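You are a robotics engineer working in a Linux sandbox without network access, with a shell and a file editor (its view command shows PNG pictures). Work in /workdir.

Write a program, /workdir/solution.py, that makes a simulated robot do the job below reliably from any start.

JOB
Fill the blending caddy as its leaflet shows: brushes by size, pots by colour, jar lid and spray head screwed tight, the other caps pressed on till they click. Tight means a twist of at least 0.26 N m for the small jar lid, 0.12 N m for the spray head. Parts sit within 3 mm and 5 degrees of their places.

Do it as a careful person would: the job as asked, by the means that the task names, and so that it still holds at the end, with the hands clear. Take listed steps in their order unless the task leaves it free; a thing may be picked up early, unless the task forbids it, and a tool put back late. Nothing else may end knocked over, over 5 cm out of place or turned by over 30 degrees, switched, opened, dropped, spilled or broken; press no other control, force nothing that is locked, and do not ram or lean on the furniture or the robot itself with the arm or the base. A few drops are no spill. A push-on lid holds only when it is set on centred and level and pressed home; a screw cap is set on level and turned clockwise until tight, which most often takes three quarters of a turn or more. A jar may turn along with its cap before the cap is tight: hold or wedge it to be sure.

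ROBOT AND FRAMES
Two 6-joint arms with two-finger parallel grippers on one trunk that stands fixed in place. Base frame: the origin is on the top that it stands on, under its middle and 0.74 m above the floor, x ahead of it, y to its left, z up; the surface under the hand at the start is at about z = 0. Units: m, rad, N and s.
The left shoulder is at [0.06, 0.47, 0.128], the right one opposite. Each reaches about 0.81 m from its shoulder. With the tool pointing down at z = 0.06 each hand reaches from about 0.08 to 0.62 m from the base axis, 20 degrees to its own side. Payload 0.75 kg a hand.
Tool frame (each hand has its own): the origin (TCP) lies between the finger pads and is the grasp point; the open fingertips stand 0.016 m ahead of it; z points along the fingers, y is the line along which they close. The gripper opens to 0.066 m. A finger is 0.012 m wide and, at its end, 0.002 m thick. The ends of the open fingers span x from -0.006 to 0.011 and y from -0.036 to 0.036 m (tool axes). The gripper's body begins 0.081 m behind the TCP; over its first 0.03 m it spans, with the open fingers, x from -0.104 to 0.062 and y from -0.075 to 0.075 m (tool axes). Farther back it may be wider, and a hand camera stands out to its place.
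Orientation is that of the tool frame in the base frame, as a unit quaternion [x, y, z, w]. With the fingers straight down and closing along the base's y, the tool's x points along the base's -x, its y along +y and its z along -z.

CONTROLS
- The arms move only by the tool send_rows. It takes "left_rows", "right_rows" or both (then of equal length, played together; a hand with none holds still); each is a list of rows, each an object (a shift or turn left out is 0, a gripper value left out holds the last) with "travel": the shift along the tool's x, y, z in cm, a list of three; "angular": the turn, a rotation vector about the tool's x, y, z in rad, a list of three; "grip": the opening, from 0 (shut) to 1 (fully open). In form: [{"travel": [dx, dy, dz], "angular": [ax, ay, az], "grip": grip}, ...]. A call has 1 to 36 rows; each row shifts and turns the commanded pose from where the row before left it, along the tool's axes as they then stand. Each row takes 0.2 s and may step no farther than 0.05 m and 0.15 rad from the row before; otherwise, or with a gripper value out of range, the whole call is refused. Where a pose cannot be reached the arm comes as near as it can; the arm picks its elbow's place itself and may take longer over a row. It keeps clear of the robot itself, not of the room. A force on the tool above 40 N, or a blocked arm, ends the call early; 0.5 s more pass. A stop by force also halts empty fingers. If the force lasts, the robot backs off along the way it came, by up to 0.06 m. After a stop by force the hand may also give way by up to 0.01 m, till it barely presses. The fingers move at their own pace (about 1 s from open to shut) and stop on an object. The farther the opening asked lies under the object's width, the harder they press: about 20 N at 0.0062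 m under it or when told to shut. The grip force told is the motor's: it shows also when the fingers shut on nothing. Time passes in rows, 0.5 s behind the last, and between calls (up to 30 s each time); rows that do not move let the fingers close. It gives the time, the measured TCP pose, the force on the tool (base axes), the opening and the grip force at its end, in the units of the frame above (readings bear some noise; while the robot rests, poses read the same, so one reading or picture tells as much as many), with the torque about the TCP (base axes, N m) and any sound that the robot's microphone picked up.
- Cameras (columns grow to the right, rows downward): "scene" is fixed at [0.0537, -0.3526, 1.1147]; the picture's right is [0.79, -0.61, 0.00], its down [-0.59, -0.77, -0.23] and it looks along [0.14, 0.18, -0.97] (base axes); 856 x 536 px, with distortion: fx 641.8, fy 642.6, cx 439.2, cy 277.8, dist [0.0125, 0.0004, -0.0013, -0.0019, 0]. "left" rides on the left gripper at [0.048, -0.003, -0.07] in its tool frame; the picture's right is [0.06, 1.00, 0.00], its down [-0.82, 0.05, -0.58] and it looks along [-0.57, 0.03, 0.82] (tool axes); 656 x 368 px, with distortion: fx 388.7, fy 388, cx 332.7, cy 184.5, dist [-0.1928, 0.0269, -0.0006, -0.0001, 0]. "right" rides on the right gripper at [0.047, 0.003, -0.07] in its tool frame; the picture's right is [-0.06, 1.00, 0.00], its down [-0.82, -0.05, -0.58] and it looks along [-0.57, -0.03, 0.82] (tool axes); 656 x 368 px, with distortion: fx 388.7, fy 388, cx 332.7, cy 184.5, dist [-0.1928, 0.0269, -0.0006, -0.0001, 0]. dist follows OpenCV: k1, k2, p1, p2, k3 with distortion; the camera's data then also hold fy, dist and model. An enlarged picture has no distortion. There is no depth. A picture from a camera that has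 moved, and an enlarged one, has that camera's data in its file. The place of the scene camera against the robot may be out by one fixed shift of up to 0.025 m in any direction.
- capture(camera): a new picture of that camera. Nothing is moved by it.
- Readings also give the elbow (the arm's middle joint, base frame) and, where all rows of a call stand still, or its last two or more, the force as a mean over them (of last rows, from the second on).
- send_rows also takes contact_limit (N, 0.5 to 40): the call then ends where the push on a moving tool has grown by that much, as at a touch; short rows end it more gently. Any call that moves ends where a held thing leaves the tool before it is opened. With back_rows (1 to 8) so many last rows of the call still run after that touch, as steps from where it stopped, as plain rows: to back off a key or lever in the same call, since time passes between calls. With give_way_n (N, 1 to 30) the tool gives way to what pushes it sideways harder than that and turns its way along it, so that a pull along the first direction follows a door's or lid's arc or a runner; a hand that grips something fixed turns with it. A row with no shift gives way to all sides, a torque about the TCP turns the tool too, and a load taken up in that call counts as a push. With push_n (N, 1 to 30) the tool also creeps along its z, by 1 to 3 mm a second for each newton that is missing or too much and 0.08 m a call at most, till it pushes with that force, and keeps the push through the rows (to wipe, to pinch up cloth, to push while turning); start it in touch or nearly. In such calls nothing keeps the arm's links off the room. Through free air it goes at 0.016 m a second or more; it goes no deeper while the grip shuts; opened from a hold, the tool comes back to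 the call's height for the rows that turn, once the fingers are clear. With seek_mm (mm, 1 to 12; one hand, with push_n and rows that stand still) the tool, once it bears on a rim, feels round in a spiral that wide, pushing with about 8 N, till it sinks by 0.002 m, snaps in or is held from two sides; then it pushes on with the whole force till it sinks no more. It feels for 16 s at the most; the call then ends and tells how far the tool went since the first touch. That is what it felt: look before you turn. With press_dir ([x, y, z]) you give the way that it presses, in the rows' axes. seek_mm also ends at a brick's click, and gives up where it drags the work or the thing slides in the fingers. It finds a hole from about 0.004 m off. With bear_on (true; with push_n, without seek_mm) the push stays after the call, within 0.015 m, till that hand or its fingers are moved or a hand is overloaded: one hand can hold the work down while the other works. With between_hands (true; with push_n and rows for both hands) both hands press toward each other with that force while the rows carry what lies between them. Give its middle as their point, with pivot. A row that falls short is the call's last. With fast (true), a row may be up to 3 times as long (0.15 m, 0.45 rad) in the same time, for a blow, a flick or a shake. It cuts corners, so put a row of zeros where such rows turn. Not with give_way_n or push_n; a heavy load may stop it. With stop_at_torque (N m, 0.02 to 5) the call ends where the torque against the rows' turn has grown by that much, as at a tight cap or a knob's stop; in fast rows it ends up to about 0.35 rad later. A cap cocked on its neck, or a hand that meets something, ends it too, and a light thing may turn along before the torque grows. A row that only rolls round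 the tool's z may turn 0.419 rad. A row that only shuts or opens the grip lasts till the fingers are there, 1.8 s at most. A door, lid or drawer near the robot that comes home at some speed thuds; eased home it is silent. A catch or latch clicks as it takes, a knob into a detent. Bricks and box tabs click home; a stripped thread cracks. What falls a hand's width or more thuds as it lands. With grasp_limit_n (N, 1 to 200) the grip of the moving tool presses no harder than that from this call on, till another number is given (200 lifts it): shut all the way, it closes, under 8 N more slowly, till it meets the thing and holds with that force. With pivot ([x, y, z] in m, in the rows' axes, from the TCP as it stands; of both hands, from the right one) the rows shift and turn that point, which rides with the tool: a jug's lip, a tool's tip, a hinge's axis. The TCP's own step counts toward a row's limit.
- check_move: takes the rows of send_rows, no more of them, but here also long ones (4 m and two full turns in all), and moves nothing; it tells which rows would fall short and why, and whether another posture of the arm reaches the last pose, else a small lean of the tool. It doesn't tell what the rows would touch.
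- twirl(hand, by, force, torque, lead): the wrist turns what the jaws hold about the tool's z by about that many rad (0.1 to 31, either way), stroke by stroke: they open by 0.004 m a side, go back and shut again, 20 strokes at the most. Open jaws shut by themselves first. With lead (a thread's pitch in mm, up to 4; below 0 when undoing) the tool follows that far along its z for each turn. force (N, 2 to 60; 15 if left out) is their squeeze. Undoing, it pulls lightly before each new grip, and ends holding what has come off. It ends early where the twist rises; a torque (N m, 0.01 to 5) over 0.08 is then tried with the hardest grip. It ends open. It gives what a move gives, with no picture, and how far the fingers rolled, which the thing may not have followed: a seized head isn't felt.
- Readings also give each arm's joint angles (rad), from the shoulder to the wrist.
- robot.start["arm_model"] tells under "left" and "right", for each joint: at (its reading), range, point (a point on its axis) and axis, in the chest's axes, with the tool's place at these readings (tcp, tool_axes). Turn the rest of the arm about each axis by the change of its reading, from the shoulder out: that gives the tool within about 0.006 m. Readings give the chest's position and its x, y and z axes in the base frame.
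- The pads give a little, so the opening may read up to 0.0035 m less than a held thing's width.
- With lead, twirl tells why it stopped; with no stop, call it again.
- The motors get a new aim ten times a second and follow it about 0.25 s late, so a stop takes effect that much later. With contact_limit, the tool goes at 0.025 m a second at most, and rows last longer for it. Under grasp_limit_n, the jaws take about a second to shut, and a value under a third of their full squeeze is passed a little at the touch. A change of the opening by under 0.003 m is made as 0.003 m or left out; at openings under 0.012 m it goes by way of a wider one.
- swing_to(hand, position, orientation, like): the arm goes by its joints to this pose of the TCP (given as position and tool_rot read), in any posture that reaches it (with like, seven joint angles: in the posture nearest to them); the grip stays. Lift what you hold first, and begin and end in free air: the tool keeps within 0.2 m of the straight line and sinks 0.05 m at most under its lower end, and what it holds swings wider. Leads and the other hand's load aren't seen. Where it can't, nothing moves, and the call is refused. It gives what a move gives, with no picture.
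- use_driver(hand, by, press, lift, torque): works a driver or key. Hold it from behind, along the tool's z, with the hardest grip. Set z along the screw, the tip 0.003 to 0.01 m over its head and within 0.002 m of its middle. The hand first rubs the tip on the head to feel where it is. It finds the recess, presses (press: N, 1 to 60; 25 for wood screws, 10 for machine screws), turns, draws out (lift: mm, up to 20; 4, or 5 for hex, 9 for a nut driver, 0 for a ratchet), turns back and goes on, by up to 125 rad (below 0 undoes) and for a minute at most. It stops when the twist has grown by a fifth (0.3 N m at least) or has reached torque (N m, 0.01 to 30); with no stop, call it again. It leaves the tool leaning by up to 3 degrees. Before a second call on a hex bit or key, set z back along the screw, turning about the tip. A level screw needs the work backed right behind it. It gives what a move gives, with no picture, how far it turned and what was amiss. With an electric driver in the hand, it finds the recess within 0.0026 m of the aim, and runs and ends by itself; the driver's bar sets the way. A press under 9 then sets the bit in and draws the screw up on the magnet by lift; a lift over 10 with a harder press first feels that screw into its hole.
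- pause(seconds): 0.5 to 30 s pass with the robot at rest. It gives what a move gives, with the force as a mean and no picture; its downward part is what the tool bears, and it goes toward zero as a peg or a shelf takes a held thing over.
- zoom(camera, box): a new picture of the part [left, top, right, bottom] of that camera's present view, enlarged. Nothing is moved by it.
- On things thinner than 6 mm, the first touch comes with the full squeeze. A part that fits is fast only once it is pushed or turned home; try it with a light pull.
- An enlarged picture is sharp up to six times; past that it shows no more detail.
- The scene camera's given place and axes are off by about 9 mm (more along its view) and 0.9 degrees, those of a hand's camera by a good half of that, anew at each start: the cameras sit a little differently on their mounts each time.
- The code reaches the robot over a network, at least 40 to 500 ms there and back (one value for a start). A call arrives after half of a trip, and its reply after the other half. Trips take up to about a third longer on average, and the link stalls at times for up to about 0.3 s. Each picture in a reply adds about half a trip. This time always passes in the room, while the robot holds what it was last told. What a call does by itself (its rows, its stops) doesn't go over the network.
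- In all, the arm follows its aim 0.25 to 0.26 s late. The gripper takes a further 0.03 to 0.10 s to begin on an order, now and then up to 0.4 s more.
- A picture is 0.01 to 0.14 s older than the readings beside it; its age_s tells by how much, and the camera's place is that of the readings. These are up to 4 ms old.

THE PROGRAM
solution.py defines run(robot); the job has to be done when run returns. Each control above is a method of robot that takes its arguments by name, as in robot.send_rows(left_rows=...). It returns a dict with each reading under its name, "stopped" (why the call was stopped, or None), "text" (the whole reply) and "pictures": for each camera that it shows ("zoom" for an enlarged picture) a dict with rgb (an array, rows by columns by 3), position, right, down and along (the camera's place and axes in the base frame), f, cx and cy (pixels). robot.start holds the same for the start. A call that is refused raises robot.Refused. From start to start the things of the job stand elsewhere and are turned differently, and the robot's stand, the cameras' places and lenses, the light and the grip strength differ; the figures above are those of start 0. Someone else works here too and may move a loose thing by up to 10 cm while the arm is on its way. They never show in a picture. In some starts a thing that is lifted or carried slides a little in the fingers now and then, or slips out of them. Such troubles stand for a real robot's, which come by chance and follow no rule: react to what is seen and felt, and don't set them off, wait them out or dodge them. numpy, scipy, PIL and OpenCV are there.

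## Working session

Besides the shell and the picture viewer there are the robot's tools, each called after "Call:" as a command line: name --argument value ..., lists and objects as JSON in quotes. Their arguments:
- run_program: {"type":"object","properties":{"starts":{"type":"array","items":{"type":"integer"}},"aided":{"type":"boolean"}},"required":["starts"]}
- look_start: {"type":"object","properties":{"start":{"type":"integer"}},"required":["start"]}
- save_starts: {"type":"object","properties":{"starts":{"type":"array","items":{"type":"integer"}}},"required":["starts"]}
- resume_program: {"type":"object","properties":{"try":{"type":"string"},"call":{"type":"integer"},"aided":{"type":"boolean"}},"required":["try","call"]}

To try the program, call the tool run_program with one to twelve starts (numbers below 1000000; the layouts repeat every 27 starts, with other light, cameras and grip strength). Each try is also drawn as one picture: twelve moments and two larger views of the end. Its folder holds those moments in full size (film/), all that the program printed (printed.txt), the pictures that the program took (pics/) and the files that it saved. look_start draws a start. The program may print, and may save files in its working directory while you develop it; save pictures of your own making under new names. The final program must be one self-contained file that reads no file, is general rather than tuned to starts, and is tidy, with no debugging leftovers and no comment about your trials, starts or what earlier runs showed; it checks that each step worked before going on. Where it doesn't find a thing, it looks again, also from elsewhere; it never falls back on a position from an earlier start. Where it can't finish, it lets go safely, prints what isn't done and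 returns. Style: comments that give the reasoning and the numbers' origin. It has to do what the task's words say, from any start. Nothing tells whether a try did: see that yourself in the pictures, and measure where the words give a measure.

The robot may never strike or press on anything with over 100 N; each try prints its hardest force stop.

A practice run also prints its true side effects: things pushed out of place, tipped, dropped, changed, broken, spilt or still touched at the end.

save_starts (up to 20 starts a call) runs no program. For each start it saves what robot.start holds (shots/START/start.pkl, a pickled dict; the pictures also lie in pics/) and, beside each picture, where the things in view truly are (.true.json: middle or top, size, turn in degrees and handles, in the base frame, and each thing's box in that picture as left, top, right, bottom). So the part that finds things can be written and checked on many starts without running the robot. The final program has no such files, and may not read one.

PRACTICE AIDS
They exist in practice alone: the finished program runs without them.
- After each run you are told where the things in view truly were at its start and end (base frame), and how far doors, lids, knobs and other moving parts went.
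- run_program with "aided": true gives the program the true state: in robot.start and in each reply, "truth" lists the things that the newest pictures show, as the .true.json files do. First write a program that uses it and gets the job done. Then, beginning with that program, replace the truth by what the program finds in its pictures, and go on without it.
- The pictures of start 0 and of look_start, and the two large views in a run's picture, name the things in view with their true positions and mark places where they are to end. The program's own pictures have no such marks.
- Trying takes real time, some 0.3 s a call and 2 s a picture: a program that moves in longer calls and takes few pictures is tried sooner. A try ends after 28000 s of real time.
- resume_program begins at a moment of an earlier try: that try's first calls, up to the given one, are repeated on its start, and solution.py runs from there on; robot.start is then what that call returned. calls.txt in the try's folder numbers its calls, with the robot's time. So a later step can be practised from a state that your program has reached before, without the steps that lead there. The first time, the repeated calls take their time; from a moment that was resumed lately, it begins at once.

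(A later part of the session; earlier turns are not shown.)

```bash
cd /workdir && ls -la . src dev tmp && wc -l src/*.py dev/*.py
```

```text
.:
total 132
drwxr-xr-x  9 agent agent  4096 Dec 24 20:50 .
drwxr-xr-x 22 root  root   4096 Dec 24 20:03 ..
-rw-r--r--  1 agent agent   516 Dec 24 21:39 build.py
drwxr-xr-x  2 agent agent  4096 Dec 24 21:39 dev
drwxr-xr-x  2 agent agent  4096 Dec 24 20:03 pics
drwxr-xr-x 27 agent agent  4096 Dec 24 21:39 runs
drwxr-xr-x 42 agent agent  4096 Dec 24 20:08 shots
-rw-r--r--  1 agent agent 81970 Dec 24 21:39 solution.py
drwxr-xr-x  2 agent agent  4096 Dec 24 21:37 src
drwxr-xr-x  3 agent agent  4096 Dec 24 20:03 start0
drwxr-xr-x  2 agent agent  4096 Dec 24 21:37 tmp

dev:
total 120
drwxr-xr-x 2 agent agent  4096 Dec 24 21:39 .
drwxr-xr-x 9 agent agent  4096 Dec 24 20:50 ..
-rw-r--r-- 1 agent agent  1814 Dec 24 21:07 e1.py
-rw-r--r-- 1 agent agent   543 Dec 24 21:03 e2.py
-rw-r--r-- 1 agent agent  3683 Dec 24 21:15 e3.py
-rw-r--r-- 1 agent agent  1748 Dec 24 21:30 e4.py
-rw-r--r-- 1 agent agent  1164 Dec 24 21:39 e5.py
-rw-r--r-- 1 agent agent  4090 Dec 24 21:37 harness.py
-rw-r--r-- 1 agent agent 78992 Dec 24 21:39 lib.py
-rw-r--r-- 1 agent agent  1814 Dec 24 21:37 s0.py
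-rw-r--r-- 1 agent agent  1070 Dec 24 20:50 t_fake.py

src:
total 92
drwxr-xr-x 2 agent agent  4096 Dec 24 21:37 .
drwxr-xr-x 9 agent agent  4096 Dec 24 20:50 ..
-rw-r--r-- 1 agent agent  3231 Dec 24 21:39 10_head.py
-rw-r--r-- 1 agent agent 14059 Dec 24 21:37 20_arm.py
-rw-r--r-- 1 agent agent 12231 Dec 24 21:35 30_view.py
-rw-r--r-- 1 agent agent 12102 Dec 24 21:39 40_shapes.py
-rw-r--r-- 1 agent agent  8272 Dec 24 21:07 50_space.py
-rw-r--r-- 1 agent agent  5251 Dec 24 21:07 60_find.py
-rw-r--r-- 1 agent agent  7708 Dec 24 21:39 70_cell.py
-rw-r--r-- 1 agent agent 12046 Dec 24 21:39 80_hands.py

tmp:
total 182412
drwxr-xr-x 2 agent agent     4096 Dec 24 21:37 .
drwxr-xr-x 9 agent agent     4096 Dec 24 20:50 ..
-rw-r--r-- 1 agent agent   974660 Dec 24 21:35 a.png
-rw-r--r-- 1 agent agent      671 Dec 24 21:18 a1.py
-rw-r--r-- 1 agent agent      904 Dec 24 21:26 a2.py
-rw-r--r-- 1 agent agent      971 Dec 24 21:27 a3.py
-rw-r--r-- 1 agent agent  1420992 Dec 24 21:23 b.png
-rw-r--r-- 1 agent agent  2458108 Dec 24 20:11 c.png
-rw-r--r-- 1 agent agent     5444 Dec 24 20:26 cal1.py
-rw-r--r-- 1 agent agent 74117389 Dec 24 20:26 cal2.pkl
-rw-r--r-- 1 agent agent     3121 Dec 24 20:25 cal2.py
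-rw-r--r-- 1 agent agent 74117747 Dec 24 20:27 cal25.pkl
-rw-r--r-- 1 agent agent   301561 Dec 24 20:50 f_0_left.png
-rw-r--r-- 1 agent agent   307302 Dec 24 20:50 f_0_right.png
-rw-r--r-- 1 agent agent   342845 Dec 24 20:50 f_12_left.png
-rw-r--r-- 1 agent agent   362617 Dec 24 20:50 f_12_right.png
-rw-r--r-- 1 agent agent   292883 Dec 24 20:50 f_7_left.png
-rw-r--r-- 1 agent agent   328733 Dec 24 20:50 f_7_right.png
-rw-r--r-- 1 agent agent   353763 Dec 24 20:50 f_9_left.png
-rw-r--r-- 1 agent agent   368551 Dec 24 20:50 f_9_right.png
-rw-r--r-- 1 agent agent     1156 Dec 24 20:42 k.py
-rw-r--r-- 1 agent agent     1701 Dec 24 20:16 kin.py
-rw-r--r-- 1 agent agent     1277 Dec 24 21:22 m1.py
-rw-r--r-- 1 agent agent     2050 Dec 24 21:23 m2.py
-rw-r--r-- 1 agent agent     2377 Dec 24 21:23 m3.py
-rw-r--r-- 1 agent agent      957 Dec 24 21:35 m4.py
-rw-r--r-- 1 agent agent     2957 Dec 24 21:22 meas.py
-rw-r--r-- 1 agent agent      769 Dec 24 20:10 mont.py
-rw-r--r-- 1 agent agent      500 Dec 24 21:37 p1.py
-rw-r--r-- 1 agent agent      450 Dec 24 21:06 q.py
-rw-r--r-- 1 agent agent  2552785 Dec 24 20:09 sc0.png
-rw-r--r-- 1 agent agent  2827706 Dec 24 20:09 sc1.png
-rw-r--r-- 1 agent agent  2808639 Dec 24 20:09 sc2.png
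-rw-r--r-- 1 agent agent  2665634 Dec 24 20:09 sc3.png
-rw-r--r-- 1 agent agent  2493884 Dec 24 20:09 sc4.png
-rw-r--r-- 1 agent agent  2841016 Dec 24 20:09 sc5.png
-rw-r--r-- 1 agent agent  2740771 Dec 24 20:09 sc6.png
-rw-r--r-- 1 agent agent  2651204 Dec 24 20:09 sc7.png
-rw-r--r-- 1 agent agent  2833356 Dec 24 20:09 sc8.png
-rw-r--r-- 1 agent agent  2683548 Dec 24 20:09 sc9.png
-rw-r--r-- 1 agent agent      557 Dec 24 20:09 tr.py
-rw-r--r-- 1 agent agent      753 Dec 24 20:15 u.py
-rw-r--r-- 1 agent agent   298496 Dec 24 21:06 v00.png
-rw-r--r-- 1 agent agent   296639 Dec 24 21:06 v01.png
-rw-r--r-- 1 agent agent   291296 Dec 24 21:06 v02.png
-rw-r--r-- 1 agent agent   285943 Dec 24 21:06 v03.png
-rw-r--r-- 1 agent agent   308207 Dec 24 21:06 v04.png
-rw-r--r-- 1 agent agent   298460 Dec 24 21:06 v05.png
-rw-r--r-- 1 agent agent   269709 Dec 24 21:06 v06.png
-rw-r--r-- 1 agent agent   295041 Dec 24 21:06 v07.png
-rw-r--r-- 1 agent agent   300600 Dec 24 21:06 v08.png
-rw-r--r-- 1 agent agent   287231 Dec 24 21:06 v09.png
-rw-r--r-- 1 agent agent   289040 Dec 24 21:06 v10.png
-rw-r--r-- 1 agent agent   285771 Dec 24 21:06 v11.png
-rw-r--r-- 1 agent agent   278746 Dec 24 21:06 v12.png
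   112 src/10_head.py
   285 src/20_arm.py
   232 src/30_view.py
   231 src/40_shapes.py
   157 src/50_space.py
   102 src/60_find.py
   140 src/70_cell.py
   236 src/80_hands.py
    31 dev/e1.py
    10 dev/e2.py
    59 dev/e3.py
    31 dev/e4.py
    19 dev/e5.py
    97 dev/harness.py
  1594 dev/lib.py
    19 dev/s0.py
    16 dev/t_fake.py
  3371 total
```

```bash
cd /workdir && cat src/10_head.py src/20_arm.py
```

```text
"""Fill the blending caddy as its leaflet shows."""
import contextlib
import itertools

import cv2
import numpy as np
from scipy.optimize import least_squares
from scipy.spatial.transform import Rotation

MM = 1e-3
DEG = np.pi / 180
X, Y, Z = np.eye(3)


class Trouble(Exception):
    """A step did not work out; the text says what was seen or felt."""


# ------------------------------------------------------------------------------------------------
# Poses are 4 x 4 matrices. Nearly everything takes stacks of them, so that many are tried at once.
# ------------------------------------------------------------------------------------------------

def shift(offset):
    offset = np.asarray(offset, float)
    pose = np.broadcast_to(np.eye(4), offset.shape[:-1] + (4, 4)).copy()
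    pose[..., :3, 3] = offset
    return pose


def turn(axis, angle):
    """Turn about the x, y or z axis (axis = 0, 1, 2)."""
    angle = np.asarray(angle, float)
    pose = shift(np.zeros(angle.shape + (3,)))
    a, b = (axis + 1) % 3, (axis + 2) % 3
    pose[..., a, a] = pose[..., b, b] = np.cos(angle)
    pose[..., b, a] = np.sin(angle)
    pose[..., a, b] = -np.sin(angle)
    return pose


def twist(vector):
    """Pose from a rotation vector followed by a shift (six numbers)."""
    vector = np.asarray(vector, float)
    pose = shift(vector[..., 3:])
    pose[..., :3, :3] = Rotation.from_rotvec(vector[..., :3].reshape(-1, 3)).as_matrix().reshape(
        vector.shape[:-1] + (3, 3))
    return pose


def untwist(pose):
    turns = Rotation.from_matrix(pose[..., :3, :3].reshape(-1, 3, 3)).as_rotvec()
    return np.concatenate([turns.reshape(pose.shape[:-2] + (3,)), pose[..., :3, 3]], -1)


def inverse(pose):
    back = np.zeros_like(pose)
    back[..., :3, :3] = np.swapaxes(pose[..., :3, :3], -1, -2)
    back[..., :3, 3] = -(back[..., :3, :3] @ pose[..., :3, 3:])[..., 0]
    back[..., 3, 3] = 1
    return back


def moved(pose, points):
    """Points (n x 3) carried by one pose or by each of a stack."""
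    return points @ np.swapaxes(pose[..., :3, :3], -1, -2) + pose[..., None, :3, 3]


def spot(pose, point):
    return pose[..., :3, :3] @ np.asarray(point, float) + pose[..., :3, 3]


def length(vector):
    return np.linalg.norm(vector, axis=-1)


def unit(vector):
    return vector / (length(vector)[..., None] + 1e-12)


def angle_between(a, b):
    return np.arctan2(length(np.cross(a, b)), np.sum(a * b, -1))


def swing(a, b):
    """The shortest turn that takes direction a to direction b."""
    vector = unit(np.cross(a, b)) * angle_between(a, b)[..., None]
    return twist(np.concatenate([vector, 0 * vector], -1))


def about(point, pose):
    """The same turn, made about a point."""
    return shift(point) @ pose @ shift(-np.asarray(point))


def heading(vector):
    return np.arctan2(vector[..., 1], vector[..., 0])


def wrapped(angle):
    return (angle + np.pi) % (2 * np.pi) - np.pi


def grid(*axes):
    """All combinations of the given values, one per row."""
    return np.stack(np.meshgrid(*axes, indexing='ij'), -1).reshape(-1, len(axes)).astype(float)


def circle(count):
    angles = np.arange(count) * 2 * np.pi / count
    return np.c_[np.cos(angles), np.sin(angles), 0 * angles]


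# ------------------------------------------------------------------------------------------------
# The arms
# ------------------------------------------------------------------------------------------------

# Link lengths and joint ranges of robot.start["arm_model"], for joint angles of zero with upper
# arm, forearm and hand all pointing up.
UPPER_ARM = np.array([0.05955, 0, 0.3])
FOREARM = 0.3
HAND = shift([0, 0, 0.1997]) @ twist([0, -0.0008, -0.0008, 0, 0, 0])
JOINT_LOW = np.array([-3.054, -1.815, 0.035, -3.054, 0.2, -3.054])  # wrist kept bent one way
JOINT_HIGH = np.array([3.054, 1.221, 3.106, 3.054, 2.199, 3.054])
JOINT_RESERVE = 0.05    # the command leads a joint by up to 0.04 rad and has to stay in range too
FULL_OPENING = 0.066

# Mass (kg), link number and centre of the moving links, as published for this make of arm.
LINK_MASSES = [(0.79, 1, [0.02, 0, 0.2]), (0.74, 3, [0, 0, 0.16]),
               (0.115, 4, [0, 0, 0.04]), (0.6, 5, [-0.012, 0, 0.11])]
# How far each joint gives way per N m, and how far friction lets it trail its command (rad; at
# the shoulder more with the load). Measured by approaching poses from both sides.
GIVE = np.array([4.3, 2.7, 3.5, 11.5, 9.5, 38]) * 1e-3
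FRICTION_LAG = np.array([4.5, 6, 7.3, 2.3, 2, 4.5]) * 1e-3
FRICTION_LAG_PER_LOAD = np.array([0, 0.85, 0, 0, 0, 0]) * 1e-3
MAX_ROWS = 36


def link_frames(angles):
    """The frame behind each of the six joints and that of the tool, from the shoulder."""
    waist = turn(2, angles[..., 0])
    upper = waist @ turn(1, angles[..., 1])
    elbow = upper @ shift(UPPER_ARM) @ turn(1, angles[..., 2])
    fore = elbow @ turn(2, angles[..., 3])
    wrist = fore @ shift(FOREARM * Z) @ turn(1, angles[..., 4])
    roll = wrist @ turn(2, angles[..., 5])
    return np.stack([waist, upper, elbow, fore, wrist, roll, roll @ HAND], -3)


def joint_axes(frames):
    """A point on each joint's axis, and the axis."""
    axes = [frames[..., joint, :3, axis] for joint, axis in enumerate((2, 1, 1, 2, 1, 2))]
    return frames[..., :6, :3, 3], np.stack(axes, -2)


def joint_torques(frames, point, force, moment=0 * Z):
    """What a force at a point and a moment amount to at each joint."""
    pivots, axes = joint_axes(frames)
    return np.sum(axes * (np.cross(point[..., None, :] - pivots, force) + moment), -1)


def weight_torques(frames):
    return sum(joint_torques(frames, spot(frames[..., link, :, :], centre), -9.81 * mass * Z)
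               * (np.arange(6) <= link) for mass, link, centre in LINK_MASSES)


def solve_angles(tool):
    """Joint angles, elbow up, for a tool pose from the shoulder; NaN where it is out of reach."""
    roll = tool @ inverse(HAND)
    wrist = roll[..., :3, 3]
    upper, kink = length(UPPER_ARM), np.arctan2(UPPER_ARM[0], UPPER_ARM[2])
    cosine = (length(wrist) ** 2 - upper ** 2 - FOREARM ** 2) / (2 * upper * FOREARM)
    bend = np.arccos(np.clip(cosine, -1, 1))
    waist = heading(wrist)
    shoulder = (np.arctan2(length(wrist[..., :2]), wrist[..., 2]) - kink
                - np.arctan2(FOREARM * np.sin(bend), upper + FOREARM * np.cos(bend)))
    rest = inverse(turn(2, waist) @ turn(1, shoulder + bend + kink)) @ roll
    angles = np.stack([waist, shoulder, bend + kink, heading(rest[..., :3, 2]),
                       np.arccos(np.clip(rest[..., 2, 2], -1, 1)),
                       np.arctan2(rest[..., 2, 1], -rest[..., 2, 0])], -1)
    # Nearly stretched (under 0.35 rad of bend), the arm can no longer be steered along its length.
    return np.where(bend[..., None] > 0.35, angles, np.nan)


def span(a, b):
    """About how far the hand's outermost parts move between two postures, in metres."""
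    return length((a - b) * [0.5, 0.5, 0.4, 0.22, 0.22, 0.11])


class Arm:
    """One arm, steered by its true joint angles.

    The motors' readings are off by constant angles, and the joints sag and trail their command.
    Calibration gives the first, and the second is added to every command. What is left is a
    scatter of about 0.5 mm at the end of each move, which only short, guided steps get below.
    """

    # Expected size of what calibration finds: joint offsets, flexing per N m at shoulder and
    # elbow, the camera on its mount (turn, shift) and the arm on the table (turn, shift).
    SPREAD = np.r_[[0.04] * 6, [0.001] * 2, [0.008] * 3, [0.006] * 3, [0.002] * 3, [0.003] * 3]

    def __init__(self, robot, name):
        self.robot, self.name = robot, name
        side = 1 if name == 'left' else -1
        self.shoulder = shift([0.06, 0.47 * side, 0.128])
        self.signs = np.array([-side, 1, 1, -side, 1, -side])    # the left arm is a mirror image
        self.held = None            # the part in the fingers
        self.grasp = None           # its pose in the tool frame
        self.sent = None            # the commanded pose, which the rows are relative to
        self.sides = np.zeros(6)    # the way each joint last moved
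        self.trim = np.zeros(6)     # what the command lacked at the last fine move
        self.white = None           # the colour of the bare table in this arm's camera
        self.text = ''
        self.calibrate(np.zeros(len(self.SPREAD)))
        self.take_readings(robot.start)
        self.goal = self.angles
        self.lens = Lens(robot.start['pictures'][name])
        self.stated_mount = inverse(self.stated_tool(self.readings)) @ self.lens.pose

    # -- geometry --

    def calibrate(self, errors):
        self.errors = errors
        self.offsets = errors[:6]
        self.flex = np.r_[0, errors[6:8], 0, 0, 0]
        self.mount_error = twist(errors[8:14])
        self.base = self.shoulder @ twist(errors[14:20])

    def true_angles(self, readings):
        angles = readings + self.offsets
        return angles + self.flex * weight_torques(link_frames(angles))

    def tool_at(self, angles):
        return self.base @ link_frames(angles)[..., 6, :, :]

    def stated_tool(self, readings):
        return self.shoulder @ link_frames(readings)[..., 6, :, :]

    def in_range(self, angles):
        readings = angles - self.offsets
        return np.all((readings > JOINT_LOW + JOINT_RESERVE) & (readings < JOINT_HIGH - JOINT_RESERVE), -1)

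    def angles_for(self, tool):
        """True joint angles for true tool poses; NaN where the arm cannot take them."""
        angles = solve_angles(inverse(self.base) @ tool)
        angles = wrapped(angles - self.offsets) + self.offsets
        return np.where(self.in_range(angles)[..., None], angles, np.nan)

    @property
    def angles(self):
        return self.true_angles(self.readings)

    @property
    def tool(self):
        return self.tool_at(self.angles)

    @property
    def mount(self):
        return self.stated_mount @ self.mount_error

    # -- talking to the robot --

    def take_readings(self, reply):
        """Joint readings come in steps of 0.1 degree; the TCP's 0.1 mm steps sharpen them."""
        coarse = np.array(reply[self.name + '_joint angles'])[[0, 1, 3, 4, 5, 6]] * self.signs
        frames = self.shoulder @ link_frames(coarse)
        pivots, axes = joint_axes(frames)
        lever = np.cross(axes, frames[6, :3, 3] - pivots).T
        miss = np.array(reply[self.name + '_position']) - frames[6, :3, 3]
        self.readings = coarse + lever.T @ np.linalg.solve(lever @ lever.T + 0.06 ** 2 * np.eye(3), miss)
        self.opening = reply[self.name + '_gripper_width']
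        self.force = np.array(reply[self.name + '_ft_force'])
        self.moment = np.array(reply[self.name + '_moment'])

    def commands(self, path, sides, load=None):
        """Motor commands that bring the joints to these angles and let the tool bear a load."""
        frames = link_frames(path)
        weight = weight_torques(frames)
        torque = -weight
        if load is not None:
            torque = torque + joint_torques(frames, frames[..., 6, :3, 3], load[:3], load[3:])
        lag = sides * (FRICTION_LAG + FRICTION_LAG_PER_LOAD * abs(torque))
        return path - self.offsets - self.flex * weight + GIVE * torque + lag + self.trim

    def take_hold(self):
        """Command the pose that the arm is in. After a stop the commanded pose isn't known."""
        command = self.commands(self.angles, 0 * self.sides)
        pose = self.stated_tool(command)
        like = np.insert(command * self.signs, 2, 0)
        try:
            reply = self.robot.swing_to(hand=self.name, position=pose[:3, 3].tolist(), like=like.tolist(),
                                        orientation=Rotation.from_matrix(pose[:3, :3]).as_quat().tolist())
        except self.robot.Refused as refusal:
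            raise Trouble(f'the {self.name} arm takes no command: {refusal}')
        self.sent = pose
        self.take_readings(reply)

    def send(self, commands, grips=None, **options):
        """Send motor commands, one per row, in as many calls as it takes."""
        if self.sent is None:
            self.take_hold()
        rows, last = [], self.sent
        for index, pose in enumerate(self.stated_tool(commands)):
            step = untwist(inverse(last) @ pose)
            pieces = int(max(length(step[:3]) / 0.148, length(step[3:]) / 0.049)) + 1
            for piece in range(1, pieces + 1):
                part = untwist(inverse(twist(step * (piece - 1) / pieces)) @ twist(step * piece / pieces))
                rows.append({'travel': (part[3:] * 100).tolist(), 'angular': part[:3].tolist()})
                if grips is not None:
                    rows[-1]['grip'] = float(np.clip(grips[index] / FULL_OPENING, 0, 1))
            last = pose
        for first in range(0, len(rows), MAX_ROWS):
            self.sent = None
            reply = self.robot.send_rows(**{self.name + '_rows': rows[first:first + MAX_ROWS]}, **options)
            self.take_readings(reply)
            self.text = reply['text']
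            if reply['stopped']:
                raise Trouble(f'the {self.name} arm was stopped: {reply["stopped"]}')
        self.sent = last

    # -- moving --

    def timed(self, path, speed):
        """One set of angles per row along a path, starting and ending gently."""
        steps = untwist(inverse(self.tool_at(path[:-1])) @ self.tool_at(path[1:]))
        rows = np.max([length(steps[:, 3:]) / 0.035, length(steps[:, :3]) / 0.135,
                       abs(np.diff(path, axis=0)).max(1) / 0.16], 0) / speed
        along = np.r_[0, np.cumsum(rows + 1e-9)]
        count = int(np.ceil(along[-1] + min(2, along[-1])))
        pace = np.minimum(np.minimum(np.arange(1, count + 1), np.arange(count, 0, -1)), 3)
        marks = np.cumsum(pace) / pace.sum() * along[-1]
        return np.stack([np.interp(marks, along, column) for column in path.T], 1)

    def follow(self, *legs, speed=1.0, opening=None, load=None, free=True):
        """Go along paths in joint space, slowing down between them. A free move has to arrive."""
        anchor = self.angles
        path = np.vstack([self.timed(leg, speed) for leg in legs])
        self.trim = self.trim * np.exp(-span(anchor, path[-1]) / 0.1)
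        sides = []
        for angles in path:
            going = abs(angles - anchor) > 0.003    # less than that is within the scatter
            self.sides = np.where(going, np.sign(angles - anchor), self.sides)
            anchor = np.where(going, angles, anchor)
            sides.append(self.sides)
        self.goal = path[-1]
        self.send(self.commands(path, np.array(sides), load), None if opening is None else [opening] * len(path))
        if free and span(self.angles, self.goal) > 0.015:
            self.sent = None
            raise Trouble(f'the {self.name} arm fell short by {span(self.angles, self.goal):.3f} m')

    def guide(self, pose, touching=False, load=None):
        """One short step that also makes up for what the last one missed. It tells how far the
        tool stays above the pose. Where it may touch something, height is not made up for."""
        now, aim = self.angles, self.tool_at(self.goal)
        if touching:
            aim[2, 3] = self.tool[2, 3]
        aim, goal = self.angles_for(np.array([aim, pose]))
        if np.isnan([aim, goal]).any():
            raise Trouble(f'the {self.name} arm is at the end of its reach')
        # Gain and ramp were tuned on the arm: they leave about 0.5 mm after four steps.
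        self.trim = self.trim + 0.45 * (aim - now)
        self.sides = np.clip((goal - now) / 0.002, -1, 1)
        self.goal = goal
        self.send(self.commands(goal[None], self.sides, load))
        return self.tool[2, 3] - pose[2, 3]

    def ease(self, angles):
        """1 for postures well within the arm's ranges, down to 0 where it is hard to steer."""
        readings = angles - self.offsets
        spare = np.minimum(readings - JOINT_LOW, JOINT_HIGH - readings) - [0, 0, 0.5, 0, 0, 0]
        return np.clip(spare / [0.3, 0.3, 0.5, 0.3, 0.35, 0.3], 0, 1).min(-1)

    def line(self, *poses, start=None):
        """The joint path that takes the tool straight from pose to pose."""
        start = self.angles if start is None else start
        tools, last = [], self.tool_at(start)
        for pose in poses:
            step = untwist(inverse(last) @ pose)
            count = int(max(length(step[:3]) / 0.03, length(step[3:]) / 0.006)) + 1
            tools.append(last @ twist(np.arange(1, count + 1)[:, None] / count * step))
            last = pose
        path = np.vstack([start, self.angles_for(np.concatenate(tools))])
        if not abs(np.diff(path, axis=0)).max() < 0.35:
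            raise Trouble(f'the {self.name} arm cannot go straight there')
        return path

    def grip(self, opening, **options):
        """Move the fingers only, and wait for them."""
        if self.sent is None:
            self.take_hold()
        row = {'grip': float(np.clip(opening / FULL_OPENING, 0, 1))}
        reply = self.robot.send_rows(**{self.name + '_rows': [row]}, **options)
        self.take_readings(reply)
        self.text = reply['text']
        if reply['stopped']:
            self.sent = None
```

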